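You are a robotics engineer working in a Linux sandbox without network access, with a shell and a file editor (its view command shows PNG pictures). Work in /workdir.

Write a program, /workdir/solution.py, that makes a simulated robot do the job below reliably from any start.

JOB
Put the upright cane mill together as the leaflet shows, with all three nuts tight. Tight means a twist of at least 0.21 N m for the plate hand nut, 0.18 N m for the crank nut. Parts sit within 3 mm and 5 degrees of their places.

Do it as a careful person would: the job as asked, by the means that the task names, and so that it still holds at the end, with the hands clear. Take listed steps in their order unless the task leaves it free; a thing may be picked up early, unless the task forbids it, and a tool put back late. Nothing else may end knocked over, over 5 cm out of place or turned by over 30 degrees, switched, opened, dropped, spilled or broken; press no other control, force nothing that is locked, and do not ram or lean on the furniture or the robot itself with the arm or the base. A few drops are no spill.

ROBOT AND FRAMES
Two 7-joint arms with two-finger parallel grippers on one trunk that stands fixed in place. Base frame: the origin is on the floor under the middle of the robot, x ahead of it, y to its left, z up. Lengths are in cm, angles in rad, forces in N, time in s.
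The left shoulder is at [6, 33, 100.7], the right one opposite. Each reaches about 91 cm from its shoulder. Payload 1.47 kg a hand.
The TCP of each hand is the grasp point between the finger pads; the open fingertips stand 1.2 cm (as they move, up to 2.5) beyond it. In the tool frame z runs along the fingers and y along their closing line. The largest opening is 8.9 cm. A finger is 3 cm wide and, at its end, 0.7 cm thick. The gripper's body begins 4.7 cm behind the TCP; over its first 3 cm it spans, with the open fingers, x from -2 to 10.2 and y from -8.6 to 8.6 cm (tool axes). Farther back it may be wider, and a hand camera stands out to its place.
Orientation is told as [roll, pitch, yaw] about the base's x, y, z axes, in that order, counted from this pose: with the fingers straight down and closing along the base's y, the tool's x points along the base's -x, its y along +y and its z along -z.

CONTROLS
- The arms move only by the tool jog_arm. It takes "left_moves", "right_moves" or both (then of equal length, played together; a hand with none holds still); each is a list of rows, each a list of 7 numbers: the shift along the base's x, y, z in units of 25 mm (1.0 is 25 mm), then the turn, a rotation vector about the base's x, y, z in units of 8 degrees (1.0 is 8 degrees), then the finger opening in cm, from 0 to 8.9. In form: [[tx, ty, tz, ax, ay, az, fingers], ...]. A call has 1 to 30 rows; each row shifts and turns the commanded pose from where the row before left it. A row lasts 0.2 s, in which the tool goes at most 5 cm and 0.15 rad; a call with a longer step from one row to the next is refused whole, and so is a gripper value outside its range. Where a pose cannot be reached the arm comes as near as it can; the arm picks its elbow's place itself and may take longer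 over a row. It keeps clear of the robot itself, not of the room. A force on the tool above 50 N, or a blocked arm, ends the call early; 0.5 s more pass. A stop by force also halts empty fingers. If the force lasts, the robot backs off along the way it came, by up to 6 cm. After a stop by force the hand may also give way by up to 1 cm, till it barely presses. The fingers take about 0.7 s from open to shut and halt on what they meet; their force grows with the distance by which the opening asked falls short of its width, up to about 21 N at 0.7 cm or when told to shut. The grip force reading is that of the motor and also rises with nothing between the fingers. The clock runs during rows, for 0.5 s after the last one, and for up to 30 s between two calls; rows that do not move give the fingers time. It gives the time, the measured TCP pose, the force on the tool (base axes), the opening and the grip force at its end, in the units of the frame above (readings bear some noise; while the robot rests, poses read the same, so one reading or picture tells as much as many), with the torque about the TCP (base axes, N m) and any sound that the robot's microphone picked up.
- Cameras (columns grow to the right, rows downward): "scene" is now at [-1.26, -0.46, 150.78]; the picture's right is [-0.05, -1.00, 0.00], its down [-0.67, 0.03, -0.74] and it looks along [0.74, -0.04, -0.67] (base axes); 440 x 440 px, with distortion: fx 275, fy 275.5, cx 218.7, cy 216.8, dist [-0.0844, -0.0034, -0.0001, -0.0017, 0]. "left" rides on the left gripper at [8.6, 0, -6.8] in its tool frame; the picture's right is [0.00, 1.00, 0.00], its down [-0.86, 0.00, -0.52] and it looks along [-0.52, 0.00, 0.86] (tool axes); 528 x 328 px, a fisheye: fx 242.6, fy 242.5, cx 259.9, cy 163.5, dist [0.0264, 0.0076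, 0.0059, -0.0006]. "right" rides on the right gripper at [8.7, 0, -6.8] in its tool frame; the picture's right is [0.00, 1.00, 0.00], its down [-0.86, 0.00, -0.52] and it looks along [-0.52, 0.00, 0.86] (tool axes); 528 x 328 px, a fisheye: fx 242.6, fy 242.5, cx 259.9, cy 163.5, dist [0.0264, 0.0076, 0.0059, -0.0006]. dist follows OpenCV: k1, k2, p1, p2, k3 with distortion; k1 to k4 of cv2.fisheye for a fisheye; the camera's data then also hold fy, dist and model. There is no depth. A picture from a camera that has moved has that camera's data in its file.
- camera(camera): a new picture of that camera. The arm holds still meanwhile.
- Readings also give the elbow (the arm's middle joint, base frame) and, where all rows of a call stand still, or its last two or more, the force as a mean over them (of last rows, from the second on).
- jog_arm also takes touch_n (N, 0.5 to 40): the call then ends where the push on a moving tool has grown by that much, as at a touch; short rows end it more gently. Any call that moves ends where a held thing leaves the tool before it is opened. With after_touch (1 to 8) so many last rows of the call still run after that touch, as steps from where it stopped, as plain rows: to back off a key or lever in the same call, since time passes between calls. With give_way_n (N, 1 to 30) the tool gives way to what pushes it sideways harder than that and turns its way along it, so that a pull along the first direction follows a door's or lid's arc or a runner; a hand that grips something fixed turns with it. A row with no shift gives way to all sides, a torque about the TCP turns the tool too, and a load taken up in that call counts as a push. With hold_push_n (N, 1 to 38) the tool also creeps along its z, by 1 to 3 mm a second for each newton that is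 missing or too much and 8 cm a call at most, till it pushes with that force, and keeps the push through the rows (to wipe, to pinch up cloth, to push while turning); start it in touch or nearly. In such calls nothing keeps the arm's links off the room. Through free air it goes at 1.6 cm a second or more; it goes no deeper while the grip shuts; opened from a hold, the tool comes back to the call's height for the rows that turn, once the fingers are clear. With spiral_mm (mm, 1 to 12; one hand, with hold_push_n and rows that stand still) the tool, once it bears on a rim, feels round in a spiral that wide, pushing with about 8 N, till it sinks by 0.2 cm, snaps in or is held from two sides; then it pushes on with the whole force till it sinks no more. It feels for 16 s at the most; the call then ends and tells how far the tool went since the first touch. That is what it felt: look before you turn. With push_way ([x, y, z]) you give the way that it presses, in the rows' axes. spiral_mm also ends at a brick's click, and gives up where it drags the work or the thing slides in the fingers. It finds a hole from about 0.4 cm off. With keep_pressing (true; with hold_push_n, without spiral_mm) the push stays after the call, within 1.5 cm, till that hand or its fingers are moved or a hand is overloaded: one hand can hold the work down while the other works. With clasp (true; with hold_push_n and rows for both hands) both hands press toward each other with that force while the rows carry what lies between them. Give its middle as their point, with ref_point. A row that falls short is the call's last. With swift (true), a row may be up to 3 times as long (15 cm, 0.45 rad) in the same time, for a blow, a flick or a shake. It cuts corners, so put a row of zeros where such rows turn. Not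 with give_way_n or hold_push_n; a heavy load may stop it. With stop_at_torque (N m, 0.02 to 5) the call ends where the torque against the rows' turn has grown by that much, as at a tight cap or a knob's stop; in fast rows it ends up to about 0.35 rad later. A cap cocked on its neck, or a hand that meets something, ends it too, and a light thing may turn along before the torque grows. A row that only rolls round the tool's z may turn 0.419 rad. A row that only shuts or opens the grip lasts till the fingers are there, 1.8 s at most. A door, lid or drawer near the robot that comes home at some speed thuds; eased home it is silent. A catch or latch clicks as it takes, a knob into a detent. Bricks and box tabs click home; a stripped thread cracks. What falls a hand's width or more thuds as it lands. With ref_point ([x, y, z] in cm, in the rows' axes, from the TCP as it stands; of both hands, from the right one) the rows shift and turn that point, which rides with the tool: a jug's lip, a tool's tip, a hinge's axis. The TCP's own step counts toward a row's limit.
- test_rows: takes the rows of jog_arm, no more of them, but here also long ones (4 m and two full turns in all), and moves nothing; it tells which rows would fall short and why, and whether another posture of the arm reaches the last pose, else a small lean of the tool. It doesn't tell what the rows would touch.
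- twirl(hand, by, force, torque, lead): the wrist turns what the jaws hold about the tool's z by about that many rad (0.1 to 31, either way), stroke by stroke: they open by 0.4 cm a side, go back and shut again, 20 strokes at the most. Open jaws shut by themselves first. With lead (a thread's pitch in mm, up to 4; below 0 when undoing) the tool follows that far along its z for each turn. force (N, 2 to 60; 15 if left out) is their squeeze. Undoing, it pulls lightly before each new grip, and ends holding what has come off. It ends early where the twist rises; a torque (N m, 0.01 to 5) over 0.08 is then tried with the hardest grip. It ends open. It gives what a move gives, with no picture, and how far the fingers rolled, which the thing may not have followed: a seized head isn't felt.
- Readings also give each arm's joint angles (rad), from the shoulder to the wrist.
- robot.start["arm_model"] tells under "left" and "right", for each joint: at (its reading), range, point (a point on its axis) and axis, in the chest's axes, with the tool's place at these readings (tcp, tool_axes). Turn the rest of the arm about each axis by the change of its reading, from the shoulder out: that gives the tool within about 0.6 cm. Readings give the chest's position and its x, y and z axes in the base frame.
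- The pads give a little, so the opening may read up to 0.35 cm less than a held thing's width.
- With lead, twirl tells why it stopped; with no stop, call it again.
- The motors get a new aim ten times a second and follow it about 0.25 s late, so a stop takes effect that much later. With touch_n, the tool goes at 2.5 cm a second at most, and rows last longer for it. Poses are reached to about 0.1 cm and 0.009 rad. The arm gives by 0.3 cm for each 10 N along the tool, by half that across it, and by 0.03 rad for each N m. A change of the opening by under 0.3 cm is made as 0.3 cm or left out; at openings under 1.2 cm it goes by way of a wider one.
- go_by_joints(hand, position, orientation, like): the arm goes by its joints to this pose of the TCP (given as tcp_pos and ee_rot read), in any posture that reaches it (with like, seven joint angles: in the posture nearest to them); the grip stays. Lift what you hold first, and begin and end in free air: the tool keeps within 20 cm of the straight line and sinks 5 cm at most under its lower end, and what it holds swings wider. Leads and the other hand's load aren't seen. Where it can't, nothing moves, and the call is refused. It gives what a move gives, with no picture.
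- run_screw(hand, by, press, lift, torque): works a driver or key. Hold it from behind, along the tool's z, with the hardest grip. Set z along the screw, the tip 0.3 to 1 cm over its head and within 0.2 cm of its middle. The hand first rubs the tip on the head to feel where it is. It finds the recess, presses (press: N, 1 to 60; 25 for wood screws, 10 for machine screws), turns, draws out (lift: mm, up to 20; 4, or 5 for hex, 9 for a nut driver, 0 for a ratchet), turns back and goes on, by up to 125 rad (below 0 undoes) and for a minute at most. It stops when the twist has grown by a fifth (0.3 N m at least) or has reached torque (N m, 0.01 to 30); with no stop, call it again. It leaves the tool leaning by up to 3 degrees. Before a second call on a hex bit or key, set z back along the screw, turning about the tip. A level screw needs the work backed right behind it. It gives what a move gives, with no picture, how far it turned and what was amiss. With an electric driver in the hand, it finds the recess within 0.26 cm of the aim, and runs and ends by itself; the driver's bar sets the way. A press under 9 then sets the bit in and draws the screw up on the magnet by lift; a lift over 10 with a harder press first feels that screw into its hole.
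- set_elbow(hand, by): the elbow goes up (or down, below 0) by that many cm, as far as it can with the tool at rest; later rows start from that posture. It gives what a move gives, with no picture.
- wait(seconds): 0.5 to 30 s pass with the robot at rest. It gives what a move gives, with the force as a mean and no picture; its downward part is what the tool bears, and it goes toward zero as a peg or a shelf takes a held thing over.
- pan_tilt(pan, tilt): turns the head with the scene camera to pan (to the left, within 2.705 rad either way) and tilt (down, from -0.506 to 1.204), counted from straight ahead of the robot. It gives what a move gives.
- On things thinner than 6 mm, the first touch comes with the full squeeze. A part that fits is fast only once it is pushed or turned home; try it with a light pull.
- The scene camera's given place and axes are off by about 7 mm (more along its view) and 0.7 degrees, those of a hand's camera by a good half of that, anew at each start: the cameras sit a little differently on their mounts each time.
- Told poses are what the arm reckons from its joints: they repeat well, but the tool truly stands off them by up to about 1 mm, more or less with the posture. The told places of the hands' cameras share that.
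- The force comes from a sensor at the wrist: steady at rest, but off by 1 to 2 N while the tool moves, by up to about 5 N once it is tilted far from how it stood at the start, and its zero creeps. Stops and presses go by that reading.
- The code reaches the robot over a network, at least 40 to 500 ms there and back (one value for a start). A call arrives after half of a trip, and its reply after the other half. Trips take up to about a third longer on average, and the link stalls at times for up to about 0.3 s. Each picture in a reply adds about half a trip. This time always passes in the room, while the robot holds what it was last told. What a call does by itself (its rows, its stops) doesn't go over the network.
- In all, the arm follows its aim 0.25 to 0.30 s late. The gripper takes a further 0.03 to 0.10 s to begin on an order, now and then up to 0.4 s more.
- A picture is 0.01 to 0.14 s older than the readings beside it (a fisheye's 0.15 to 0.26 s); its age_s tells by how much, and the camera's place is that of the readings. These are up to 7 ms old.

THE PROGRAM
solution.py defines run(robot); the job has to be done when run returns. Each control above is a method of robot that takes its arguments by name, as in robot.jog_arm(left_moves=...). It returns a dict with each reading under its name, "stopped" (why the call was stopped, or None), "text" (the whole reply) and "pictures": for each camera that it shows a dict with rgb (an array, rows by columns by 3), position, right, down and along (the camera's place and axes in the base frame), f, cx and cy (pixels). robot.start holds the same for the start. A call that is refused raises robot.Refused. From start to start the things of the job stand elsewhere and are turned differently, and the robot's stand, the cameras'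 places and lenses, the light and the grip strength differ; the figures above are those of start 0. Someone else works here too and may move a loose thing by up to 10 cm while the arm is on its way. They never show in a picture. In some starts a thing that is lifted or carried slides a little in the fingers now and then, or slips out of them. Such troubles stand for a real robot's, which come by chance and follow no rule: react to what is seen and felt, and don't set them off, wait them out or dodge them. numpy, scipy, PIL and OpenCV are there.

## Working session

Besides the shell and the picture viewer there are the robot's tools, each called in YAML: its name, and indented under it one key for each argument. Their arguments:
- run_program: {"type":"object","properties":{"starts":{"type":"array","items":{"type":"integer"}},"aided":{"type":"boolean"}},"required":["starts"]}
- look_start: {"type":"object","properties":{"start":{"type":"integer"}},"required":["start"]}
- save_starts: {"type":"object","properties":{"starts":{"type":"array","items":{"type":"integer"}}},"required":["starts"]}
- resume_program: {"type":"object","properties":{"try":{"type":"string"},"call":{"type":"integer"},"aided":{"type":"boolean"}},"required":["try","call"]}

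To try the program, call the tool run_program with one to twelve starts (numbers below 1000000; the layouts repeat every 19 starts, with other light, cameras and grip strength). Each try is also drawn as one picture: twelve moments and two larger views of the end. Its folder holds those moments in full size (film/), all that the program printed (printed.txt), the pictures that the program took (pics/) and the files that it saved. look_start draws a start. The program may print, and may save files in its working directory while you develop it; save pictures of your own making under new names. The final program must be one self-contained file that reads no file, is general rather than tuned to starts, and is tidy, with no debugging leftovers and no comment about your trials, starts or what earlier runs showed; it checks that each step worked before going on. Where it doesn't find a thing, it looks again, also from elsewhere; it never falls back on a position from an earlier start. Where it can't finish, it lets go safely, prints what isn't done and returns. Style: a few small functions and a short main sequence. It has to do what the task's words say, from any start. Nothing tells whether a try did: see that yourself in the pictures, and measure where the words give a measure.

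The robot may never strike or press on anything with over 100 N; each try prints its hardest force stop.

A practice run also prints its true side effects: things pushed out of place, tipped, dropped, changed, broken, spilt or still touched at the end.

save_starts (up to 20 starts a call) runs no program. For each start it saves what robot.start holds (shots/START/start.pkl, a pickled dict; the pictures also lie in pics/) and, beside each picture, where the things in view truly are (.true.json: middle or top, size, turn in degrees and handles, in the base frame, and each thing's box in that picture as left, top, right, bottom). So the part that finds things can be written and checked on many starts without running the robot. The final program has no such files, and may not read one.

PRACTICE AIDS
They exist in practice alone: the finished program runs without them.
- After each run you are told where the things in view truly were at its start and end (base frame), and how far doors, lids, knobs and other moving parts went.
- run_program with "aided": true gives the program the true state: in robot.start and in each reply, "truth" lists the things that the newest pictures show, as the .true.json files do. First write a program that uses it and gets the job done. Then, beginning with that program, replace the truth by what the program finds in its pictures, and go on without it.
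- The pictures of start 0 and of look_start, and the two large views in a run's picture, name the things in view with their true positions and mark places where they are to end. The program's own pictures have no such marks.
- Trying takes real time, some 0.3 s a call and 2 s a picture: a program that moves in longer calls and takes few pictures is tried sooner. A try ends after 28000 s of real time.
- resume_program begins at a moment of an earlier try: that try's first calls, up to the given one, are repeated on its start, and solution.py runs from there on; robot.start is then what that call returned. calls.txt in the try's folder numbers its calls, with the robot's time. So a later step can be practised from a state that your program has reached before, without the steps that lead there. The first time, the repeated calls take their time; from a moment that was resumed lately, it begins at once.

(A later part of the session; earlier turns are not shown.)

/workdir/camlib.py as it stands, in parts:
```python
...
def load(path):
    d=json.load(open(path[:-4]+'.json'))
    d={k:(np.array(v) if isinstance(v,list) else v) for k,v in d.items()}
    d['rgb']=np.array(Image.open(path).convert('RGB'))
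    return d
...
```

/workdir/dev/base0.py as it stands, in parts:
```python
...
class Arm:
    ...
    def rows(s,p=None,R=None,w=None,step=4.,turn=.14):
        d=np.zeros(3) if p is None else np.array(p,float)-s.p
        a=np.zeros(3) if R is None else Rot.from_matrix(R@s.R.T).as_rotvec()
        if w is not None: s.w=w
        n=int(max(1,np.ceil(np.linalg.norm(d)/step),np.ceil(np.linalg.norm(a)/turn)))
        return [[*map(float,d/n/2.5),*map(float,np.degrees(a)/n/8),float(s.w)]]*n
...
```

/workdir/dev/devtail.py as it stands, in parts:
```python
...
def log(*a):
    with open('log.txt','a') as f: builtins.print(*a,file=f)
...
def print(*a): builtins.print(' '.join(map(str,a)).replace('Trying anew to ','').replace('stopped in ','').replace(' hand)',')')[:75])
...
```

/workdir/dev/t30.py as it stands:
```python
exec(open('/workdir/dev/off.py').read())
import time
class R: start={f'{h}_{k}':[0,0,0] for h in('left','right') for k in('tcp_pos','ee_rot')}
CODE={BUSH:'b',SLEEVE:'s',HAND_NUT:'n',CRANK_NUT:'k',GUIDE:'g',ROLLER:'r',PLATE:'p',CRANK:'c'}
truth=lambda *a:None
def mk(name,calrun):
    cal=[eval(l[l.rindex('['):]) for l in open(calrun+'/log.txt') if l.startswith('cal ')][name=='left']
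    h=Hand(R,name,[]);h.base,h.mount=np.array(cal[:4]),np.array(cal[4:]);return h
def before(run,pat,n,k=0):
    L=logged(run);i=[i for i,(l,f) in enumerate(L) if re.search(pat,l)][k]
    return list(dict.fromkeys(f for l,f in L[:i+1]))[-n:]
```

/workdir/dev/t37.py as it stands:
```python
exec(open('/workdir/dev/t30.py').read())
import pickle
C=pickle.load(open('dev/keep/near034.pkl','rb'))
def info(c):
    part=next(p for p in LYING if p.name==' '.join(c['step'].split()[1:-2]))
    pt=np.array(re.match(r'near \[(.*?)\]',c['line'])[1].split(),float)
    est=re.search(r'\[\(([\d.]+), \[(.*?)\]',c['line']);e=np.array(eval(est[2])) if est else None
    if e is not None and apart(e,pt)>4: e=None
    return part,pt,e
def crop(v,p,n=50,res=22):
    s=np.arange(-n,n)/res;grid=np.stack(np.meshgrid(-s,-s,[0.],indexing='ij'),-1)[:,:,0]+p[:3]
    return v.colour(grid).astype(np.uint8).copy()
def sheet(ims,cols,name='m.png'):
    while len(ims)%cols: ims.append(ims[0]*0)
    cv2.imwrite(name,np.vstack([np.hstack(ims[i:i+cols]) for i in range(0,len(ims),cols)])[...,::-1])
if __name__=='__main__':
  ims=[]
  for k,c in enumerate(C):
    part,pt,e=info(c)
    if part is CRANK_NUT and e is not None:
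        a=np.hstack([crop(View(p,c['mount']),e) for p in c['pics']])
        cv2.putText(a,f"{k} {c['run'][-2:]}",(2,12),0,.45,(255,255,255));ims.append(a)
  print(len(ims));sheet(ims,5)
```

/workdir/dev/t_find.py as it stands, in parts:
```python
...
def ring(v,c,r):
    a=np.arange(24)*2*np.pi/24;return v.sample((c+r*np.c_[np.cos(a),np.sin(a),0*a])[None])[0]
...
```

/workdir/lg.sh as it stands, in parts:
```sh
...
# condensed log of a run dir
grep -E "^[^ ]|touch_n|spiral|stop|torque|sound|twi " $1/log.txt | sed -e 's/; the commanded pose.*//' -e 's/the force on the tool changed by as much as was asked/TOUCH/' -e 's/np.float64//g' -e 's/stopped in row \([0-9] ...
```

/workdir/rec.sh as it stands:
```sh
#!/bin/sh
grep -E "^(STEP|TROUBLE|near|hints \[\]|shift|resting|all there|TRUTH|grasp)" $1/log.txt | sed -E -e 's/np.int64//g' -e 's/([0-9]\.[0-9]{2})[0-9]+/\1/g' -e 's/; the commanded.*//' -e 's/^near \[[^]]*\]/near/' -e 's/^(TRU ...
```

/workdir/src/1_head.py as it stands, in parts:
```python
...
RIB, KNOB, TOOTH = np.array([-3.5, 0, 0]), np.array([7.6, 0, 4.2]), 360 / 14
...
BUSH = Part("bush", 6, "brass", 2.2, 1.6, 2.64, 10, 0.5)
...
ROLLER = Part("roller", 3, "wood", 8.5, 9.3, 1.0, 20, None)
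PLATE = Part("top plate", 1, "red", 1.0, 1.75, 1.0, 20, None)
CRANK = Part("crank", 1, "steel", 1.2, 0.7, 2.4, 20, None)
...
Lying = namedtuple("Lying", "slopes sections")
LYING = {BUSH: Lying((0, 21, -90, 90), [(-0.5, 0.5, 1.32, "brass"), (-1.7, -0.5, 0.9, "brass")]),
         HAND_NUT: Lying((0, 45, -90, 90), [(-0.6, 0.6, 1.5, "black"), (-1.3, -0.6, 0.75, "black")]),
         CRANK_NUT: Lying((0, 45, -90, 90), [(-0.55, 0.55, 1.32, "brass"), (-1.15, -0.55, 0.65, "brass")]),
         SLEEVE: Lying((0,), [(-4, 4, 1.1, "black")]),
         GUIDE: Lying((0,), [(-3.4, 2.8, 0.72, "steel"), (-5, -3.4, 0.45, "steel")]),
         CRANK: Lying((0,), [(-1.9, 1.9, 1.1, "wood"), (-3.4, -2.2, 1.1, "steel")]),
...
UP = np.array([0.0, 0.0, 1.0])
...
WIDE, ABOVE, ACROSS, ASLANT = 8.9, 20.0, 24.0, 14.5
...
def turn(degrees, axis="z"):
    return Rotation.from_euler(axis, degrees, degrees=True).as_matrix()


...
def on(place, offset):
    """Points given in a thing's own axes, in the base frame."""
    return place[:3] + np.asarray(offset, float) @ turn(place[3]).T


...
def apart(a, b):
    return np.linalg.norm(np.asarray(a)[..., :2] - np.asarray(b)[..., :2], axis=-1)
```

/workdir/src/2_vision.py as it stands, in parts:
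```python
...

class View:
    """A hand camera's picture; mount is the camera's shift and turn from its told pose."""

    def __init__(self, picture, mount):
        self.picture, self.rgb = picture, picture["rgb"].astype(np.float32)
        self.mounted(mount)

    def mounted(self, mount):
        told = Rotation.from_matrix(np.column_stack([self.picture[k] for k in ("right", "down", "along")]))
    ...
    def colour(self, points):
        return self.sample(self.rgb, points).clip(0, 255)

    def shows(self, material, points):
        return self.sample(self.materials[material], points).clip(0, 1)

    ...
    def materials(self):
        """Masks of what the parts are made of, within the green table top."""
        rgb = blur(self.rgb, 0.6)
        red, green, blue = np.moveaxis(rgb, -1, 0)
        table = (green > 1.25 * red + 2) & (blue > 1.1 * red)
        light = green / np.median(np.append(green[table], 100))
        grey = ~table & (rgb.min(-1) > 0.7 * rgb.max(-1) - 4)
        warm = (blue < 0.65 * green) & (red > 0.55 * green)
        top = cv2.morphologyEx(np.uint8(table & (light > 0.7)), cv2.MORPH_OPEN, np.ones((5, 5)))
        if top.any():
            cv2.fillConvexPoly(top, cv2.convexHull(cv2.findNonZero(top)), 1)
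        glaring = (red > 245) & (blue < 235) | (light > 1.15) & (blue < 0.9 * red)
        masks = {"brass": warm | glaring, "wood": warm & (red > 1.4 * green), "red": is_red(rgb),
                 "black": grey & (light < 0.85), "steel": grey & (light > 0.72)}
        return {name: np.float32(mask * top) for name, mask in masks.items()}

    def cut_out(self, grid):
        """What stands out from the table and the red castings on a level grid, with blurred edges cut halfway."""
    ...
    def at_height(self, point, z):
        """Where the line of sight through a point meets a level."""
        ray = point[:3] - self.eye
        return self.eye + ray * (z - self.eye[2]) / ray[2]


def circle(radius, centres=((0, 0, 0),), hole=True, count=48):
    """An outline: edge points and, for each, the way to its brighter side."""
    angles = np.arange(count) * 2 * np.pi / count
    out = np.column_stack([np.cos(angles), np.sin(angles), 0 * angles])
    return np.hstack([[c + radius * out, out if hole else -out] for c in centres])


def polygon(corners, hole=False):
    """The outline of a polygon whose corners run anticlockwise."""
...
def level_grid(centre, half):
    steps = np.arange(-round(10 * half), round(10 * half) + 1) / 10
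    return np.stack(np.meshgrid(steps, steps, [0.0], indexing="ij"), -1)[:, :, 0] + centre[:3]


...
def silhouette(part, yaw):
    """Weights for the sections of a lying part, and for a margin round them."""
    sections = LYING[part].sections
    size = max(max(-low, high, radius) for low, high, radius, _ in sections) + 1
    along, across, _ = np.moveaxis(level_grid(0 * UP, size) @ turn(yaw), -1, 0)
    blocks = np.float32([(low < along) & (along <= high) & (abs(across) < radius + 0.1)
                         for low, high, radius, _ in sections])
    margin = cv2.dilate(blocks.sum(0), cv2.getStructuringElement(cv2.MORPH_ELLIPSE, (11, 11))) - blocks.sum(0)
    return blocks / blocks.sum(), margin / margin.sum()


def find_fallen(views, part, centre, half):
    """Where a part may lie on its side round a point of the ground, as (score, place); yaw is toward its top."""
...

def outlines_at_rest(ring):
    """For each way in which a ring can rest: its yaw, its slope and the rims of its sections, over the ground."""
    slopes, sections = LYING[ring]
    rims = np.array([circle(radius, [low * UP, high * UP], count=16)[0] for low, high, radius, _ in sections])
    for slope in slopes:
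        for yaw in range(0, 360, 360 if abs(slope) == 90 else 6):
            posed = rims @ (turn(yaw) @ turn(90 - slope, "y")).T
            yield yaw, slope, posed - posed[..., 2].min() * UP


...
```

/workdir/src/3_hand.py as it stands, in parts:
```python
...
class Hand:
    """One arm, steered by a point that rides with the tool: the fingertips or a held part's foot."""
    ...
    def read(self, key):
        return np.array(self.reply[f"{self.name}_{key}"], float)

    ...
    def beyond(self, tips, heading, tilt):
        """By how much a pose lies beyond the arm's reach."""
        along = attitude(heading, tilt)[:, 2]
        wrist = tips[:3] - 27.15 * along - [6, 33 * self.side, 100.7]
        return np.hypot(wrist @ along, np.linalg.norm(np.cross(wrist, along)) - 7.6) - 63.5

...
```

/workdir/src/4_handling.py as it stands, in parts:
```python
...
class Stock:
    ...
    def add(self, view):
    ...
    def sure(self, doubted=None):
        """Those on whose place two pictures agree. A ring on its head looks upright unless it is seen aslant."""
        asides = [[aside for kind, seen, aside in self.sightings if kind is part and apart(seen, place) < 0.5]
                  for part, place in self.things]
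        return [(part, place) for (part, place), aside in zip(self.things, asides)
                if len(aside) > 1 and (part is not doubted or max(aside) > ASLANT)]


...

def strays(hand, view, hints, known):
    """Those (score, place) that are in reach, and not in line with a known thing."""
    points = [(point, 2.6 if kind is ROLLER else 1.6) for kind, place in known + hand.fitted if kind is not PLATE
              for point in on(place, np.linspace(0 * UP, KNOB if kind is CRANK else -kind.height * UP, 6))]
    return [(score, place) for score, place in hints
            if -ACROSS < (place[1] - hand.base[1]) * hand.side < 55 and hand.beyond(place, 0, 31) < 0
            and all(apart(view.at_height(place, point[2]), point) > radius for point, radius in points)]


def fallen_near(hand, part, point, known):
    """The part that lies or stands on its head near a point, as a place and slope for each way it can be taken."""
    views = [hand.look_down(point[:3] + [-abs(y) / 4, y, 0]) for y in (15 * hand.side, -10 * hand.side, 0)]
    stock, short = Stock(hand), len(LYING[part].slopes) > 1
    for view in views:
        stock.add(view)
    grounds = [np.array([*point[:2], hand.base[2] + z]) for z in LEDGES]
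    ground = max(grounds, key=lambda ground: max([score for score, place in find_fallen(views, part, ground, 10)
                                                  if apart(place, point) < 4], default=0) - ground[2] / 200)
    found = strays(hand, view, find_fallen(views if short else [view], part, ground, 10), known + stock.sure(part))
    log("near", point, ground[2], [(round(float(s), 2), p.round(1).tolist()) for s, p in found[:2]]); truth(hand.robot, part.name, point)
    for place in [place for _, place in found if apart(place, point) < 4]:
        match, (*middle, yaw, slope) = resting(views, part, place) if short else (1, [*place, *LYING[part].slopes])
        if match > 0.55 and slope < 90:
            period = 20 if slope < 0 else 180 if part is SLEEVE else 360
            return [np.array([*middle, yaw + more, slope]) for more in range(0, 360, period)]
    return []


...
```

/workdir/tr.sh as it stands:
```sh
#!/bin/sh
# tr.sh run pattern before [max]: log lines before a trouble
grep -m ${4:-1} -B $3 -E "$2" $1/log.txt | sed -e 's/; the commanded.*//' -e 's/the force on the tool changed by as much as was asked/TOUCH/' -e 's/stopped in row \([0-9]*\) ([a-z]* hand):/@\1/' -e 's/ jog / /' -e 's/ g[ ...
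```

View /workdir/m.png

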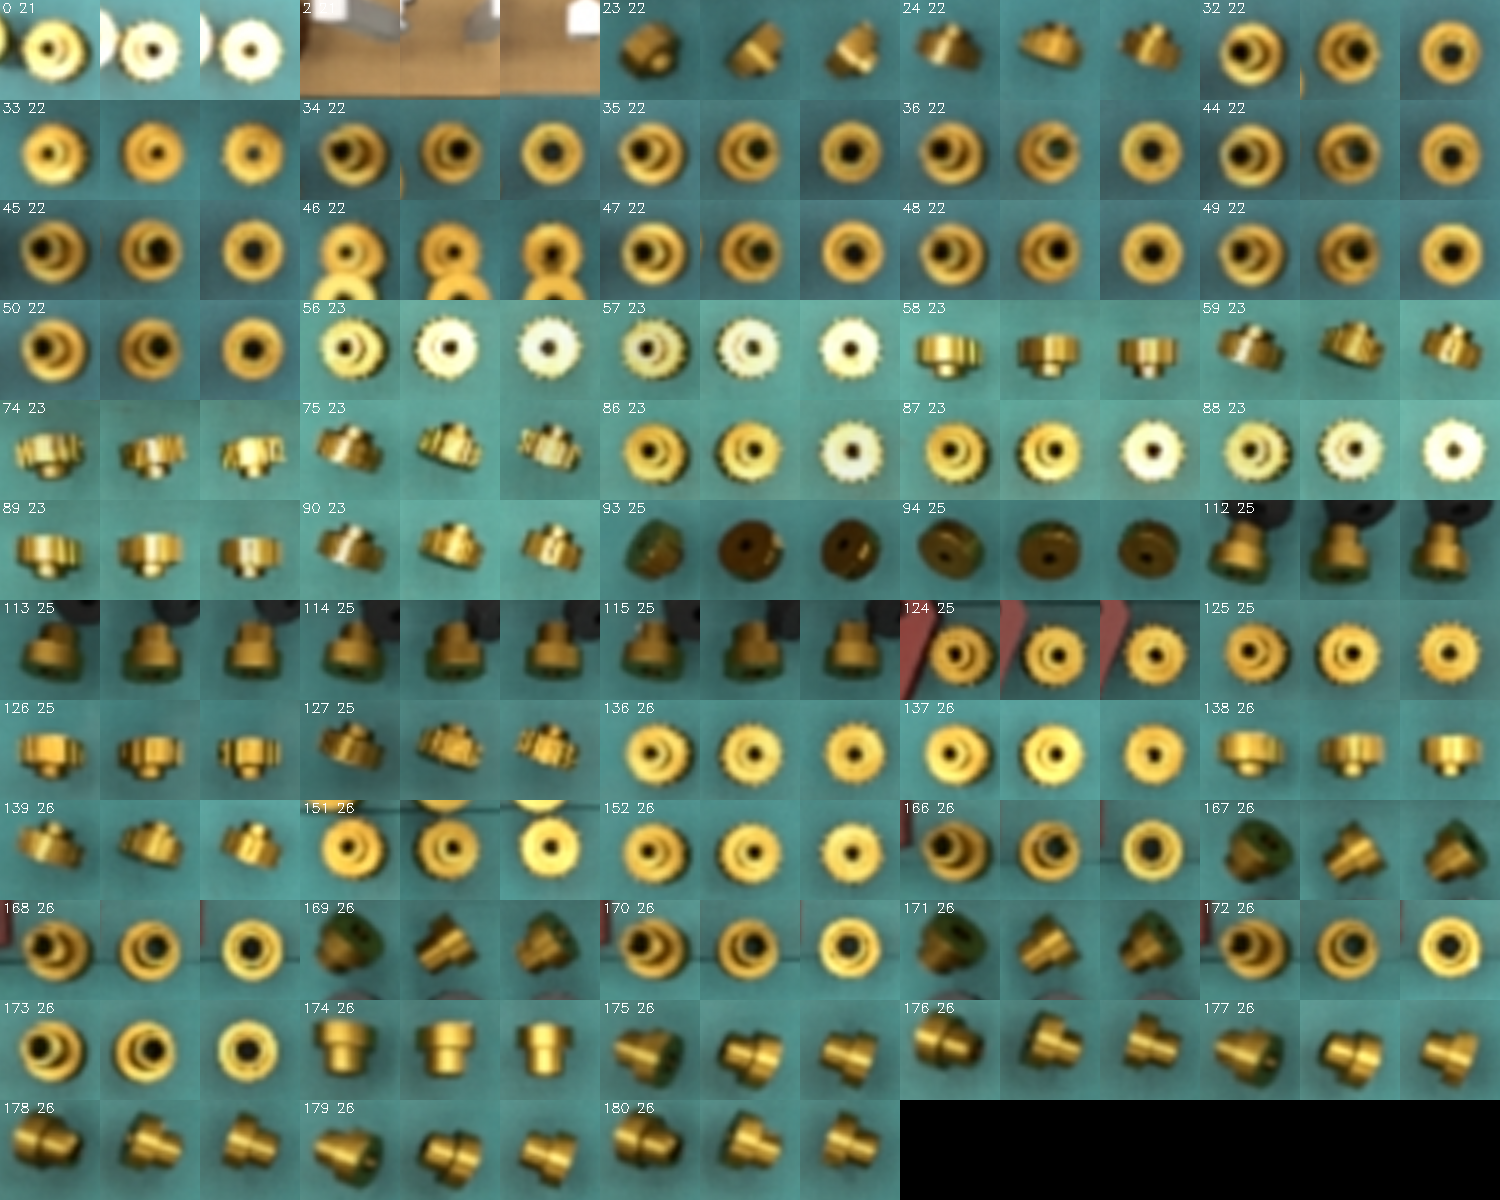

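```bash
cd /workdir && ./tr.sh runs/034_start23 "not between" 5 1 170; ./tr.sh runs/034_start21 "not between" 5 1 170;  ./tr.sh runs/034_start22 "bush is not between" 5 4 170 | tail -21; ./tr.sh runs/034_start26 "not between" 5 1 170; ./tr.sh runs/034_start26 "passed its limit" 6 1 220; ./tr.sh runs/034_start25 "falls short" 6 1 170; ./rec.sh runs/034_start59 | head -22 | cut -c1-200
```

```text
shift [55.9 -8.2 74.7] -20.0 0 1.45
  #81 go_ r t191.8 [55.94 -8.22 99.96] [0.0 0.0 2.794] F[0.3 0.5 0.0] w8.9  q [0.478, 0.279, -0.019, 1.595, 0.005, 1.267, 0.805]
  #82 r t201.1 [55.87 -8.21 80.96] [0.0 0.002 2.794] F[-0.2 0.0 0.1] w3.97 {'touch_n': 6}
  #83 r t203.8 [55.89 -8.16 77.1] [0.0 0.002 2.794] F[0.0 0.3 -0.2] w3.97 {'touch_n': 6}
  #84 r t205.5 [55.88 -8.16 77.1] [0.0 0.002 2.794] F[-0.1 0.1 0.0] w0.0 
TROUBLE the crank nut is not between the fingers
shift [ 58.79 -17.44  74.57] 60.0 20 0.9369538506846918
  #82 go_ r t175.8 [58.37 -18.16 99.68] [0.0 0.349 -2.094] F[-0.5 -0.1 -0.5] w8.88  q [-0.084, 0.07, 0.279, 1.958, 0.309, 0.906, -1.021]
  #83 r t185.0 [58.34 -18.19 80.61] [0.0 0.349 -2.094] F[-0.6 0.0 -0.3] w3.89 {'touch_n': 6}
  #84 r t187.6 [58.35 -18.15 76.87] [0.0 0.349 -2.094] F[-0.9 -0.1 -0.5] w3.89 {'touch_n': 6}
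  #85 r t189.2 [58.63 -18.14 77.45] [0.009 0.358 -2.093] F[-1.0 -0.5 7.5] w1.36 
TROUBLE the crank nut is not between the fingers
--
shift [ 57.88 -27.9   74.46] -20.0 -20 1.3890221744063902
  #559 go_ r t1297.6 [58.67 -28.16 99.5] [0.002 -0.347 2.791] F[-0.3 -0.5 -0.3] w8.87  q [-0.122, 0.492, 0.216, 1.283, 0.04, 1.693, 0.435]
  #560 r t1306.6 [58.65 -28.16 80.53] [0.002 -0.347 2.791] F[-0.2 -0.4 -0.2] w3.91 {'touch_n': 6}
  #561 r t1309.2 [58.67 -28.15 76.77] [0.002 -0.347 2.791] F[-0.4 -0.5 -0.2] w3.91 {'touch_n': 6}
  #562 r t1310.8 [58.67 -28.15 76.75] [0.002 -0.347 2.791] F[-0.2 -0.3 0.0] w0.0 
TROUBLE the bush is not between the fingers
--
shift [ 56.1  -28.07  74.46] -40.0 -20 0.8555822183210923
  #601 go_ r t1406.6 [56.74 -28.57 99.56] [0.002 -0.351 2.445] F[-0.2 -0.5 -0.4] w8.87  q [-0.442, 0.389, 0.532, 1.497, 0.049, 1.56, 0.771]
  #602 r t1415.3 [56.7 -28.56 80.59] [-0.003 -0.345 2.449] F[-0.1 -0.2 0.0] w3.91 {'touch_n': 6}
  #603 r t1417.9 [56.77 -28.59 76.74] [-0.004 -0.345 2.447] F[-0.3 -0.2 0.2] w3.91 {'touch_n': 6}
  #604 r t1419.7 [56.77 -28.59 76.82] [-0.002 -0.353 2.445] F[-0.2 -0.8 2.9] w0.0 
TROUBLE the bush is not between the fingers
--
resting [(0.92, [0, -90]), (0.91, [0, 90]), (0.89, [282, 21]), (0.86, [294, 0])]
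  #643 go_ r t1516.3 [54.04 -26.16 99.14] [0.0 -0.7 -0.349] F[0.2 0.6 -1.7] w8.84  q [0.009, -0.276, 0.19, 2.48, -0.773, 0.431, -1.953]
  #644 r t1524.9 [54.05 -26.12 81.3] [0.0 -0.7 -0.349] F[0.1 0.9 -1.5] w4.22 {'touch_n': 6}
  #645 r t1527.6 [54.11 -26.17 77.63] [0.003 -0.7 -0.351] F[0.3 0.6 -0.9] w4.22 {'touch_n': 6} @11 TOUCH
  #646 r t1529.0 [54.22 -26.09 77.92] [0.005 -0.705 -0.351] F[-0.3 0.9 3.7] w1.73 
TROUBLE the bush is not between the fingers
shift [56.1  -5.29 74.65] 18.0 0 1.455
  #759 go_ r t2009.1 [56.12 -5.32 99.89] [-0.003 0.004 -2.828] F[1.9 -0.1 -0.1] w8.88  q [0.532, 0.332, -0.035, 1.522, 0.014, 1.285, 0.182]
  #760 r t2017.8 [56.09 -5.29 80.89] [0.002 0.002 -2.829] F[1.9 0.1 0.0] w3.88 {'touch_n': 6}
  #761 r t2020.5 [56.2 -5.08 78.02] [-0.003 0.007 -2.827] F[1.8 -0.1 -0.3] w3.88 {'touch_n': 6} @10 TOUCH
  #762 r t2022.0 [56.46 -4.83 78.84] [-0.005 0.017 -2.827] F[1.3 0.5 10.5] w1.25 
TROUBLE the bush is not between the fingers
survey 8 bbbbcgnrss bbbbcgknprrssss
  #917 go_ r t2427.9 [54.85 5.19 99.72] [0.0 0.349 -3.138] F[2.2 0.8 -0.1] w8.88  q [0.675, 0.298, 0.068, 1.663, -0.314, 0.939, 0.89]
  #918 r t2430.4 [54.83 5.11 80.04] [0.0 0.351 -3.14] F[2.3 0.8 -0.1] w3.84 
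  #919 camera right
  #920 r t2432.1 [54.8 5.02 79.07] [0.0 0.351 -3.14] F[2.1 0.8 -0.1] w3.84 
  #921 r t2434.1 [54.77 5.1 77.42] [0.0 0.351 -3.138] F[2.3 0.8 -0.2] w3.84 {'touch_n': 6}
  #922 r t2435.2 [54.96 5.22 77.95] [-0.005 0.358 -3.142] F[2.1 0.6 0.7] w1.32  stops so far: 1, the hardest at 50 N @1 the force on the tool passed its limit at 50 N (the readings are from after the stop)
  #1151 go_ r t2923.6 [61.09 -8.05 99.76] [0.002 0.347 -2.618] F[-1.4 1.9 1.0] w8.87  q [0.283, 0.195, 0.143, 1.831, 0.01, 0.771, -0.113]
  #1152 r t2932.9 [61.15 -8.22 80.34] [0.0 0.349 -2.62] F[-1.4 1.8 0.8] w4.25 {'touch_n': 6}
  #1153 camera right
  #1154 r t2934.3 [61.16 -8.18 80.03] [0.008 0.358 -2.621] F[-4.1 -0.9 10.2] w4.28 
  #1155 r t2935.6 [61.43 -8.47 79.88] [0.014 0.358 -2.623] F[-4.3 -6.6 17.6] w4.49 
  #1156 r t2936.8 [60.48 -7.54 78.04] [-0.019 0.33 -2.609] F[-3.6 1.1 2.1] w4.32 
TROUBLE the right hand falls short of its aim

STEP bush 0 52 | grasp | T [70.7, -3.0, 80.5] t1 | T [70.4, -2.9, 78.0] t24 | T [70.4, -2.9, 78.0] t24 | T [70.4, -2.9, 78.0] t24 | TROUBLE the bush is not seen in its seat 89 | 
STEP bush 1 89 | T [70.4, -2.9, 78.0] t24 | 
STEP bush 0 93 | grasp | T [67.5, -6.8, 80.5] t1 | T [67.4, -6.8, 77.3] t0 | 
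STEP bush 0 121 | grasp | TROUBLE stopped in row 7 (right hand): the held thing left the tool | 
STEP bush 1 134 | 
near 74.04 0.62 | T [65.8, -22.7, 75.1] t180 | resting [(1.05, [0, -90]), (1.0, [240, 21]) | shift [ 66.01 -22.66 74.64] 80.0 0 -0.60 | grasp | 
near 74.04 0.55 | resting [(0.97, [0, -90]), (0.83, [258, 21]) | grasp | TROUBLE stopped in row 5 (right hand): the held thing left the tool | 
STEP bush 2 206 | 
near 74.04 0.52 | T [56.3, 0.7, 75.1] t180 | resting [(0.94, [0, -90]), (0.79, [258, 21]) | TROUBLE the bush is not between the fingers 257 | 
STEP bush 3 257 | 
near 74.04 0.51 | resting [(0.96, [0, -90]), (0.83, [264, 21]) | shift [55.1 9.67 74.64] 40.0 0 0.80 | grasp | 
near 74.04 0.55 | resting [(0.94, [0, -90]), (0.81, [270, 21]) | grasp | 
near 74.04 0.78 | T [57.9, -0.2, 75.3] t90 | resting [(0.9, [0, 0]), (0.87, [354, 21]) | shift [58.67 -0.2 74.64] 0.0 0 0.87 | grasp | 
near 74.04 0.79 | T [56.3, 0.7, 75.3] t90 | resting [(0.81, [156, 0]), (0.65, [36, 21]) | grasp | 
near 74.04 [] | T [56.0, 0.8, 75.1] t0 | grasp | T [67.5, 0.8, 80.5] t1 | T [67.4, 0.9, 77.3] t0 | 
STEP cane guide 0 413 | grasp | T [66.9, -3.0, 83.3] t0 | T [66.8, -3.0, 79.7] t0 | 
STEP roller 0 441 | grasp | T [70.7, -3.0, 92.9] t1 | T [69.6, -2.8, 84.2] t26 | T [69.6, -2.8, 84.2] t26 | T [69.6, -2.8, 84.2] t26 | TROUBLE the roller is not seen in its seat 483 | 
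STEP roller 1 483 | T [69.6, -2.8, 84.2] t26 | T [69.6, -2.8, 84.2] t26 | T [69.6, -2.8, 84.2] t26 | hints [] | TROUBLE the roller that comes next is not to be seen 543 | 
STEP roller 2 543 | T [69.6, -2.8, 84.2] t26 | T [69.6, -2.8, 84.2] t26 | T [69.6, -2.8, 84.2] t26 | hints [] | TROUBLE the roller that comes next is not to be seen 607 | 
STEP roller 3 607 | T [69.6, -2.8, 84.2] t26 | T [69.6, -2.8, 84.2] t26 | T [69.6, -2.8, 84.2] t26 | hints [] | TROUBLE the roller that comes next is not to be seen 671 | 
STEP roller 4 671 | T [69.6, -2.8, 84.2] t26 | T [69.6, -2.8, 84.2] t26 | T [69.6, -2.8, 84.2] t26 | hints [] | TROUBLE the roller that comes next is not to be seen 738 | 
```

```bash
cd /workdir && for s in 034_start59 034_start20; do grep -m1 -B2 -A38 "^grasp bush" runs/$s/log.txt | grep -vE "camera|go_ " | sed -e 's/; the commanded.*//' -e 's/the force on the tool changed by as much as was asked/TOUCH/' -e 's/stopped in row \([0-9]*\) ([a-z]* hand):/@\1/' -e 's/ jog / /' -e "s/{'hold_push_n.*touch:/SPIRAL/" | cut -c1-190| head -28; echo; done; grep -E "^(touch|sits bush|TRUTH brass|held)" runs/027_start29/log.txt | head -28 | cut -c1-120
```

```text
  #63 r t109.5 [53.79 -29.69 78.08] [0.0 0.175 -2.618] F[-0.4 -0.1 -0.2] T[0.0 -0.06 -0.01] w3.79 g0.0 {'touch_n': 6}
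  #64 r t110.9 [53.79 -29.7 78.1] [0.0 0.176 -2.618] F[-0.2 0.1 0.2] T[-0.01 -0.05 -0.01] w2.6 g24.7 
grasp bush [ 54.19 -29.45  74.04] 30.0 [-0.25  0.    4.08]
  #65 r t112.9 [53.82 -29.66 81.66] [0.0 0.176 -2.618] F[0.0 0.2 -0.5] T[-0.04 0.0 0.0] w2.6 g24.6 
  #66 r t114.3 [57.16 -29.71 81.6] [0.0 0.175 -2.618] F[-0.1 0.1 -0.5] T[-0.03 -0.01 -0.01] w2.6 g25.3 
  #67 r t117.1 [57.01 -2.81 81.6] [0.0 0.18 -3.14] F[-0.2 0.1 0.0] T[-0.02 0.0 -0.01] w2.6 g25.0 
  #68 r t118.3 [57.11 -2.91 83.53] [-0.001 0.178 -3.14] F[0.0 0.3 -0.2] T[-0.06 0.01 -0.01] w2.6 g24.6 
  #69 r t120.5 [70.05 -2.93 83.47] [-0.001 0.178 -3.14] F[0.0 -0.1 0.0] T[0.01 0.02 0.02] w2.6 g25.0 
held bush [70.53 -2.93 81.61] [0.03 0.12] 0.0 0.02 1.0
TRUTH brass bush [70.7, -3.0, 80.5] -109.0 1 [79.4, 81.6]
  #71 r t121.8 [70.12 -2.91 82.69] [-0.001 0.178 -3.14] F[-0.2 0.1 -0.4] T[-0.03 -0.03 0.0] w2.6 g24.7 
  #72 r t125.0 [70.2 -2.87 81.51] [-0.003 0.175 -3.141] F[0.0 -0.1 1.0] T[-0.02 0.02 -0.01] w2.6 g24.8 {'touch_n': 3} @13 TOUCH
touch [0.09 0.02 1.21]
  #73 r t138.2 [69.53 -3.05 80.68] [-0.021 0.185 -3.127] F[0.4 -0.1 0.4] T[0.01 0.02 0.0] w2.56 g24.6 SPIRAL [-0.68, -0.21, -0.78] @3 it sank and bears again, or is held from two sides
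  #74 r t139.9 [69.57 -2.96 80.75] [0.004 0.166 -3.14] F[-7.0 -1.9 2.9] T[-0.09 0.16 -0.04] w2.56 g25.2 
  #75 r t141.2 [69.57 -2.96 80.75] [0.004 0.166 -3.14] F[-0.2 -0.2 0.1] T[-0.02 -0.01 0.0] w2.56 g24.8 {'touch_n': 3} @4 TOUCH
touch [-0.58 -0.1   0.45]
  #76 r t150.4 [69.42 -2.78 80.64] [0.005 0.194 3.119] F[0.8 0.7 0.0] T[-0.06 -0.02 -0.01] w2.56 g25.3 SPIRAL [-0.15, 0.17, -0.09] @3 it sank and bears again, or is held from two sides
  #77 r t152.0 [69.51 -2.81 80.67] [0.002 0.166 3.142] F[-9.7 -3.4 4.0] T[-0.11 0.21 -0.03] w2.56 g25.1 
  #78 r t153.3 [69.5 -2.81 80.66] [0.002 0.166 3.142] F[-0.2 0.0 0.1] T[-0.09 -0.02 0.0] w2.56 g25.5 {'touch_n': 3} @4 TOUCH
touch [-0.65  0.06  0.36]
  #79 r t154.8 [69.5 -2.81 80.66] [0.002 0.166 3.142] F[-0.2 0.2 0.5] T[-0.05 -0.01 0.0] w3.51 g0.1 
  #80 r t157.2 [69.55 -2.81 99.78] [0.0 0.175 3.142] F[0.0 0.3 0.5] T[-0.05 0.02 -0.01] w3.51 g0.0 
  #82 r t160.5 [59.63 -2.92 99.55] [-0.002 0.541 -3.14] F[-0.3 -0.1 0.2] T[0.0 -0.04 0.01] w8.88 g0.1 
sits bush 0.38 [70.58 -2.87 78.44  0.1 ] 1.0
TRUTH brass bush [70.4, -2.9, 78.0] -107.0 24 [76.4, 79.7]
  #85 r t163.0 [71.62 -6.88 99.54] [0.002 0.539 -3.14] F[0.2 -0.3 0.0] T[0.01 0.02 0.02] w8.88 g0.1 
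sits bush 0.33 [70.58 -2.87 78.44  0.1 ] 1.0

  #63 r t107.5 [64.67 -37.66 78.04] [0.0 0.173 3.139] F[0.3 -0.3 0.1] T[0.04 0.04 0.0] w3.8 g0.0 {'touch_n': 6}
  #64 r t108.9 [64.67 -37.65 78.04] [0.0 0.173 3.139] F[0.2 -0.1 0.2] T[0.03 0.02 0.0] w2.56 g28.1 
grasp bush [ 65.09 -37.67  74.04] 0.0 [-0.28  0.    4.01]
  #65 r t110.9 [64.65 -37.66 81.47] [0.0 0.173 3.139] F[0.1 0.1 -0.3] T[-0.01 0.02 -0.01] w2.56 g28.0 
  #66 r t112.5 [57.14 -37.63 81.46] [0.0 0.173 3.139] F[0.2 -0.1 -0.3] T[0.01 0.05 0.0] w2.56 g28.5 
  #67 r t116.1 [57.23 -2.95 81.51] [0.0 0.173 3.139] F[0.2 -0.3 -0.5] T[0.04 0.02 0.01] w2.56 g28.1 
  #68 r t117.2 [57.18 -3.01 83.45] [0.0 0.173 3.139] F[-0.1 0.0 -0.2] T[-0.01 0.0 0.0] w2.56 g28.0 
  #69 r t119.2 [70.19 -2.95 83.46] [0.0 0.175 -3.141] F[0.4 -0.1 -0.3] T[0.01 0.06 0.0] w2.56 g28.1 
held bush [70.62 -2.95 81.66] [-0.04 -0.01] 0.0 0.04 0.9
TRUTH brass bush [70.8, -2.9, 80.6] -71.0 0 [79.5, 81.7]
  #71 r t120.5 [70.17 -2.96 82.56] [0.0 0.173 -3.141] F[0.0 0.0 -0.5] T[0.01 0.01 0.0] w2.56 g28.3 
  #72 r t123.7 [70.26 -2.95 81.44] [0.0 0.175 -3.141] F[0.2 0.2 0.3] T[-0.03 -0.01 0.0] w2.56 g27.6 {'touch_n': 3} @13 TOUCH
touch [0.07 0.03 1.2 ]
  #73 r t132.5 [69.64 -2.92 80.75] [0.003 0.176 3.135] F[1.1 0.1 0.7] T[-0.01 -0.03 0.0] w2.56 g27.4 SPIRAL [-0.64, -0.01, -0.66] @3 it sank and bears again, or is held from two sides
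  #74 r t134.1 [69.67 -2.95 80.77] [-0.002 0.167 -3.14] F[-7.1 -2.1 2.9] T[-0.04 0.16 -0.02] w2.56 g27.6 
  #75 r t135.4 [69.67 -2.95 80.76] [-0.002 0.169 -3.14] F[-0.2 -0.3 0.1] T[0.03 0.0 0.01] w2.56 g28.1 {'touch_n': 3} @4 TOUCH
touch [-0.54  0.04  0.52]
  #76 r t143.1 [69.45 -3.16 80.6] [-0.014 0.192 3.134] F[-0.8 -0.3 0.2] T[0.04 0.0 0.0] w2.56 g28.3 SPIRAL [-0.22, -0.21, -0.16] @3 it sank and bears again, or is held from two sides
  #77 r t144.9 [70.02 -3.06 80.91] [-0.007 0.176 -3.138] F[-3.3 -0.3 3.4] T[-0.04 0.1 -0.03] w2.56 g27.9 
  #78 r t146.4 [70.01 -3.08 80.9] [-0.007 0.174 -3.138] F[-0.2 0.1 0.2] T[-0.03 0.06 -0.01] w2.56 g27.8 {'touch_n': 3} @5 TOUCH
touch [-0.18 -0.07  0.66]
  #79 r t159.3 [69.38 -3.25 80.49] [-0.052 0.222 3.125] F[0.3 0.4 0.9] T[-0.02 0.05 -0.01] w2.56 g27.9 SPIRAL [-0.65, -0.19, -0.41] @3 it sank and bears again, or is held from two sides
  #80 r t160.9 [69.64 -3.0 80.64] [-0.005 0.22 3.136] F[-3.4 -0.3 2.8] T[0.03 0.04 0.02] w2.56 g27.8 
  #81 r t162.3 [69.69 -2.99 80.67] [-0.005 0.22 3.135] F[-2.2 -0.6 1.4] T[0.07 0.01 0.02] w2.56 g28.1 {'touch_n': 3} @4 TOUCH
touch [-0.32  0.01  0.45]
  #82 r t163.7 [69.82 -3.09 80.66] [-0.005 0.22 3.135] F[-0.2 -0.2 0.2] T[0.02 -0.02 0.01] w3.52 g0.0 
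  #83 r t166.1 [69.71 -3.08 99.81] [0.003 0.223 3.138] F[0.0 -0.3 0.3] T[0.05 0.02 0.01] w3.52 g0.1 
  #85 r t169.1 [59.66 -2.99 99.54] [0.0 0.538 3.142] F[-0.1 0.1 0.2] T[-0.01 0.01 0.0] w8.88 g0.1 

held bush [70.76 -2.85 81.85] [-0.04  0.01] 0.0 0.02 1.0
TRUTH brass bush [70.8, -2.9, 80.4] -88.0 0 [79.3, 81.5]
touch [-0.04 -0.01  1.26]
touch [-0.1  -0.11  0.12]
sits bush 1.0 [70.78 -2.78 78.66  0.31] 1.0
TRUTH brass bush [70.7, -3.0, 77.3] -88.0 0 [76.2, 78.4]
held bush [67.53 -6.65 81.87] [0.03 0.03] 0.0 0.02 1.0
TRUTH brass bush [67.6, -6.7, 80.4] -61.0 0 [79.3, 81.5]
touch [0.06 0.   1.29]
touch [-0.73 -0.05  0.52]
sits bush 0.58 [67.58 -6.63 78.66  0.31] 1.0
TRUTH brass bush [67.2, -6.8, 78.0] -74.0 23 [76.4, 79.7]
held bush [67.51  1.   81.84] [-0.05  0.02] 0.0 0.02 1.0
TRUTH brass bush [67.6, 0.9, 80.4] -94.0 0 [79.3, 81.5]
touch [0.07 0.06 1.29]
touch [-0.62 -0.1   0.55]
sits bush 0.33 [67.54  1.03 78.66  0.31] 1.0
TRUTH brass bush [67.1, 0.8, 78.0] -99.0 31 [76.3, 79.7]
sits bush 0.5 [67.54  1.03 78.66  0.31] 1.0
TRUTH brass bush [67.1, 0.8, 78.0] -99.0 31 [76.3, 79.7]
held cane guide [66.75 -2.97 91.26] [0.04 0.03] -0.8 0.04 0.85
touch [ 0.06 -0.08  1.58]
touch [-0.24 -0.06  0.01]
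held roller [70.67 -2.89 93.95] [ 0.01 -0.  ] -0.0 0.06 0.48
touch [0.02 0.08 0.37]
held roller [67.4  -6.75 91.85] [-0.13  0.07] 0.0 -0.0 0.39
touch [-0.04 -0.    3.06]
touch [-0.13 -0.08  2.23]
```

```bash
cd /workdir; cat > dev/st3.py <<'EOF'
import glob,re,sys,numpy as np
np.set_printoptions(precision=2,suppress=True,linewidth=200)
S=np.array([[70.64,-3],[67.426,-6.83],[67.426,.83]]);rows=[]
arr=lambda s:np.array(s.replace(',',' ').split(),float)
for d in sorted(sum([glob.glob(f'runs/{p}_*') for p in sys.argv[1:]],[])):
    T=open(d+'/log.txt').read()
    cal=[eval(l[l.rindex('['):]) for l in T.split('\n') if l.startswith('cal ')][0]
    for blk in T.split('STEP ')[1:]:
        m=re.search(r'held bush \[(.*?)\] \[(.*?)\].*\nTRUTH brass bush \[(.*?)\]',blk)
        if not m or arr(m[1])[2]>84: continue
        told,shift,true=arr(m[1]),arr(m[2]),arr(m[3]);k=np.argmin(np.linalg.norm(S-true[:2],axis=1))
        t=[arr(x) for x in re.findall(r'\ntouch \[(.*?)\]',blk)];s=re.findall(r'sits bush ([\d.]+) \[(.*?)\].*\nTRUTH.*\] \S+ (\d+) \[',blk[m.end():])
        if not t or not s: continue
        seat=arr(s[0][1])[:2];g=re.findall(r'grasp bush \[(.*?)\] (\S+)',blk)[-1]
        bias=true[:2]-S[k]-(told[:2]-seat)
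        rows.append([int(d[-2:]),k,*bias,*(bias+t[0][:2]),t[0][2],*shift,*(seat-S[k]),float(g[1]),float(s[0][0]),int(s[0][2])])
R=np.array(rows);print(len(R));print('bias',R[:,2:4].mean(0),R[:,2:4].std(0),'shift',R[:,7:9].mean(0),R[:,7:9].std(0),'seat err',R[:,9:11].mean(0),R[:,9:11].std(0))
print('corr',np.corrcoef(R[:,2],R[:,7])[0,1],np.corrcoef(R[:,3],R[:,8])[0,1],np.corrcoef(R[:,2],R[:,9])[0,1],np.corrcoef(R[:,3],R[:,10])[0,1])
e=np.hypot(R[:,4],R[:,5])
for a,b in (0,.07),(.07,.12),(.12,.17),(.17,.22),(.22,.5): m=(e>=a)&(e<b);print(a,b,m.sum(),'direct',(R[m,6]<.6).sum(),'cocked',(R[m,-1]>5).sum())
print(R[R[:,-1]>5]);print(np.sort(R[R[:,-1]<=5,-2])[:20])
EOF
python3 dev/st3.py 025 027 033 034; cat runs/027_*/log.txt runs/03[34]_*/log.txt | grep -E "^sits (bush|spacer|plate hand|crank nut|top)" | python3 -c "
import sys,re,collections
D=collections.defaultdict(list)
for l in sys.stdin:
    m=re.match(r'sits (.*?) ([\d.]+) \[(.*?)\] ([\d.]+)',l)
    if m and float(m[4])>.6: D[m[1],round(float(m[3].split()[2])/4)].append(int(float(m[2])*10))
for k,v in D.items(): print(k,sorted(collections.Counter(v).items()))"
```

```text
103
bias [0.01 0.01] [0.08 0.05] shift [-0.02  0.01] [0.04 0.07] seat err [-0.02  0.02] [0.07 0.07]
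corr -0.040973013517585664 0.04207538286472096 0.434897396878221 0.5701373910757509
0 0.07 50 direct 29 cocked 0
0.07 0.12 34 direct 16 cocked 0
0.12 0.17 11 direct 1 cocked 0
0.17 0.22 4 direct 1 cocked 1
0.22 0.5 4 direct 0 cocked 4
[[29.    1.    0.22  0.15  0.28  0.15  1.29  0.03  0.03  0.15  0.2   0.    0.58 23.  ]
 [29.    2.    0.2   0.1   0.27  0.16  1.29 -0.05  0.02  0.11  0.2   0.    0.33 31.  ]
 [46.    0.    0.19  0.06  0.24  0.02  1.21  0.01 -0.11 -0.02  0.06  0.    1.   11.  ]
 [20.    0.    0.15  0.07  0.22  0.1   1.2  -0.04 -0.01 -0.03  0.02  0.    0.54 31.  ]
 [59.    0.    0.11  0.06  0.2   0.08  1.21  0.03  0.12 -0.06  0.13 30.    0.38 24.  ]]
[0.96 0.96 1.   1.   1.   1.   1.   1.   1.   1.   1.   1.   1.   1.   1.   1.   1.   1.   1.   1.  ]
('bush', 20) [(2, 1), (3, 4), (4, 1), (5, 5), (9, 1), (10, 87)]
('spacer sleeve', 21) [(5, 5), (6, 7), (7, 20), (8, 20), (9, 2)]
('top plate', 22) [(3, 2), (4, 2), (5, 6), (6, 7), (7, 5), (8, 5), (9, 1)]
('bush', 22) [(7, 3), (8, 12), (9, 9), (10, 52)]
('plate hand nut', 22) [(6, 1), (7, 12), (8, 13), (9, 14), (10, 50)]
('crank nut', 23) [(7, 3), (10, 31)]
```

```bash
cd /workdir && python3 - <<'EOF'
def sub(f,a,b):
    s=open(f).read();assert s.count(a)==1,(f,a,s.count(a));open(f,'w').write(s.replace(a,b))
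H,V,A,G,S=[f'src/{n}.py' for n in('1_head','2_vision','3_hand','4_handling','5_steps')]
s=open(H).read().replace('(0, 21, -90, 90)','(0, 21, -90)').replace('(0, 45, -90, 90)','(0, 39, -90)');open(H,'w').write(s)
s=open(V).read();a=s.index('def outlines_at_rest')
open(V,'w').write(s[:a]+'''def poses(ring):
    """For each way in which a ring can rest: yaw, slope, and the rims of its sections and of its bore's upper end."""
    slopes, sections = LYING[ring]
    for slope in slopes:
        end = sections[0][1] if slope >= 0 else sections[1][0]
        rims = [circle(radius, [low * UP, high * UP], count=16)[0]
                for low, high, radius, _ in [*sections, (end, end, ring.bore, None)]]
        for yaw in range(0, 360, 6 if slope >= 0 else 360):
            posed = rims @ (turn(yaw) @ turn(90 - slope, "y")).T
            yield yaw, slope, posed - (posed[..., 2].min() + sections[0][2]) * UP


def shadow(rims, sight):
    """What the hulls of these rims hide of a level grid, seen from one direction."""
    shape = np.zeros((61, 61), np.float32)
    for rim in rims - rims[..., 2:] * sight / sight[2]:
        cv2.fillConvexPoly(shape, cv2.convexHull(np.int32(160 * (rim[:, 1::-1] + 3))), 1, shift=4)
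    return shape


def resting(views, ring, place, known):
    """How a short ring rests near a place, by outline and bore from several sides: (match, [x, y, z, yaw, slope])."""
    grid, found = level_grid(place, 4.5), []
    masks = [(2 * view.cut_out(grid) - 1) * view.shows("table", grid) * ~view.in_line(grid, known) for view in views]
    pits = [cv2.morphologyEx(np.log(view.colour(grid)[..., 0] + 15), cv2.MORPH_BLACKHAT, disc(15)) for view in views]
    for yaw, slope, rims in poses(ring):
        score = -9.0 * (apart(grid, place) > 1.7)
        for view, mask, pit in zip(views, masks, pits):
            body, bore = shadow(rims[:2], view.eye - place[:3]), shadow(rims[2:], view.eye - place[:3])
            score += cv2.filter2D(mask, -1, 2 * body - cv2.dilate(body, disc(7)) * EDGE - body * (1 - EDGE)) / 600
            score += (abs(slope) > 30) * BORE * cv2.filter2D(pit.clip(0, 1) - 0.2, -1, bore / bore.sum())
        found.append((score.max() / len(views), [*grid.reshape(-1, 3)[score.argmax()], yaw, slope]))
    log("resting", [(round(s, 2), p[3:]) for s, p in sorted({p[4]: (float(s), p) for s, p in sorted(found)}.values())[::-1]])
    return max(found)


''')
sub(V,'''class View:''','''def disc(size):
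    return cv2.getStructuringElement(cv2.MORPH_ELLIPSE, (size, size))


class View:''')
sub(V,'cv2.getStructuringElement(cv2.MORPH_ELLIPSE, (11, 11))','disc(11)')
sub(V,'"steel": grey & (light > 0.72)}','"steel": grey & (light > 0.72), "table": top}')
sub(V,'''        return self.eye + ray * (z - self.eye[2]) / ray[2]
''','''        return self.eye + ray * (z - self.eye[2]) / ray[2]

    def in_line(self, points, things):
        """Which points of a level lie in line of sight with one of the things, given as (part, place)."""
        hidden = np.zeros(points.shape[:-1], bool)
        for part, place in things:
            radius = 0 if part is PLATE else 2.6 if part is ROLLER else 1.6
            for point in on(place, np.linspace(0 * UP, KNOB if part is CRANK else -part.height * UP, 6)):
                hidden |= apart(points, self.at_height(point, points.flat[2])) < radius
        return hidden
''')
s=open(G).read();a=s.index('def strays');b=s.index('def fallen_near')
open(G,'w').write(s[:a]+'''def strays(hand, view, hints, known):
    """Those (score, place) that are in reach, and not in line with a known thing."""
    return [(score, place) for score, place in hints if -ACROSS < (place[1] - hand.base[1]) * hand.side < 55
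            and hand.beyond(place, 0, 31) < 0 and not view.in_line(place, known + hand.fitted)]


'''+s[b:])
sub(G,'''    found = strays(hand, view, find_fallen(views if short else [view], part, ground, 10), known + stock.sure(part))
''','''    known = known + stock.sure(part) + hand.fitted
    found = strays(hand, view, find_fallen(views if short else [view], part, ground, 10), known)
''')
sub(G,'resting(views, part, place)','resting(views, part, place, known)')
sub(G,'if match > 0.55 and slope < 90:','if match > 0.5:')
EOF
cat > dev/t38.py <<'EOF'
__name__='x'
exec(open('/workdir/dev/t37.py').read())
from multiprocessing import Pool
cv2.setNumThreads(1)
C+=pickle.load(open('dev/keep/near033.pkl','rb'))
def prep(k):
    c=C[k];part,pt,e=info(c)
    if len(LYING[part].slopes)==1: return None
    vs=[View(p,c['mount']) for p in c['pics']]
    h=Hand(R,'right',[]);h.base=c['base'];it=iter(vs);h.look_down=lambda p:next(it);got=[]
    global resting,log
    log=lambda *a:None
    resting=lambda views,ring,place,known:(got.append((place,[(k.name,p) for k,p in known])),(1,[0]*5))[1]
    fallen_near(h,part,pt,[])
    return got[0] if got else None
import __main__;__main__.prep=prep;prep.__module__='__main__'
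with Pool() as p: pickle.dump(p.map(prep,range(len(C)),1),open('dev/keep/prep.pkl','wb'))
EOF
nproc; time OMP_NUM_THREADS=1 python3 dev/t38.py
```

```text
2
Still running in the background as job /tmp/bash_jobs.1000/1a3c5d8eef4e (pid 3135).
```

```bash
cd /workdir && cat > dev/t39.py <<'EOF'
__name__='x'
exec(open('/workdir/dev/t37.py').read())
C+=pickle.load(open('dev/keep/near033.pkl','rb'));P=pickle.load(open('dev/keep/prep.pkl','rb'))
EDGE,BORE=float(sys.argv[2]),float(sys.argv[3]);N={p.name:p for p in (*LYING,PLATE)}
wrong={32,34,35,36,44,45,47,48,49,50,112,113,114,115,*range(166,181)}
ims=[];seen=set()
for k,(c,p) in enumerate(zip(C,P)):
    if not p: continue
    part,pt,e=info(c)
    if k in wrong: part=BUSH
    if CODE[part] not in sys.argv[1]: continue
    place,known=p[0],[(N[n],q) for n,q in p[1]]
    vs=[View(x,c['mount']) for x in c['pics']];L=[];log=lambda *a:L.append(a[1])
    key=(c['run'],c['truth'][3],round(c['truth'][2]/30),round(c['truth'][1][1]/3)) if c['truth'] else k
    if key in seen: continue
    seen.add(key)
    m,r=resting(vs,part,place,known);r=np.array(r)
    a=crop(vs[2],r,60,26);q=on(r,[[.6,0,0],[2,0,0]]);uv=((r[:3]-q)[:,[1,0]]*26+60).astype(int)
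    if r[4]>=0: cv2.arrowedLine(a,tuple(uv[0].tolist()),tuple(uv[1].tolist()),(255,0,0),1,tipLength=.25)
    cv2.putText(a,f"{k} t{c['truth'] and c['truth'][3] or ''} e{90-r[4]:.0f}",(2,11),0,.4,(255,255,255))
    cv2.putText(a,f"{m:.2f} {L[0][1][0]:.2f}",(2,116),0,.4,(255,255,255));ims.append(a)
print(len(ims));sheet(ims,12)
EOF
time python3 dev/t39.py nk 0 0.4
```

```text
61
real	1m20.349s
user	1m18.709s
sys	0m0.707s
```

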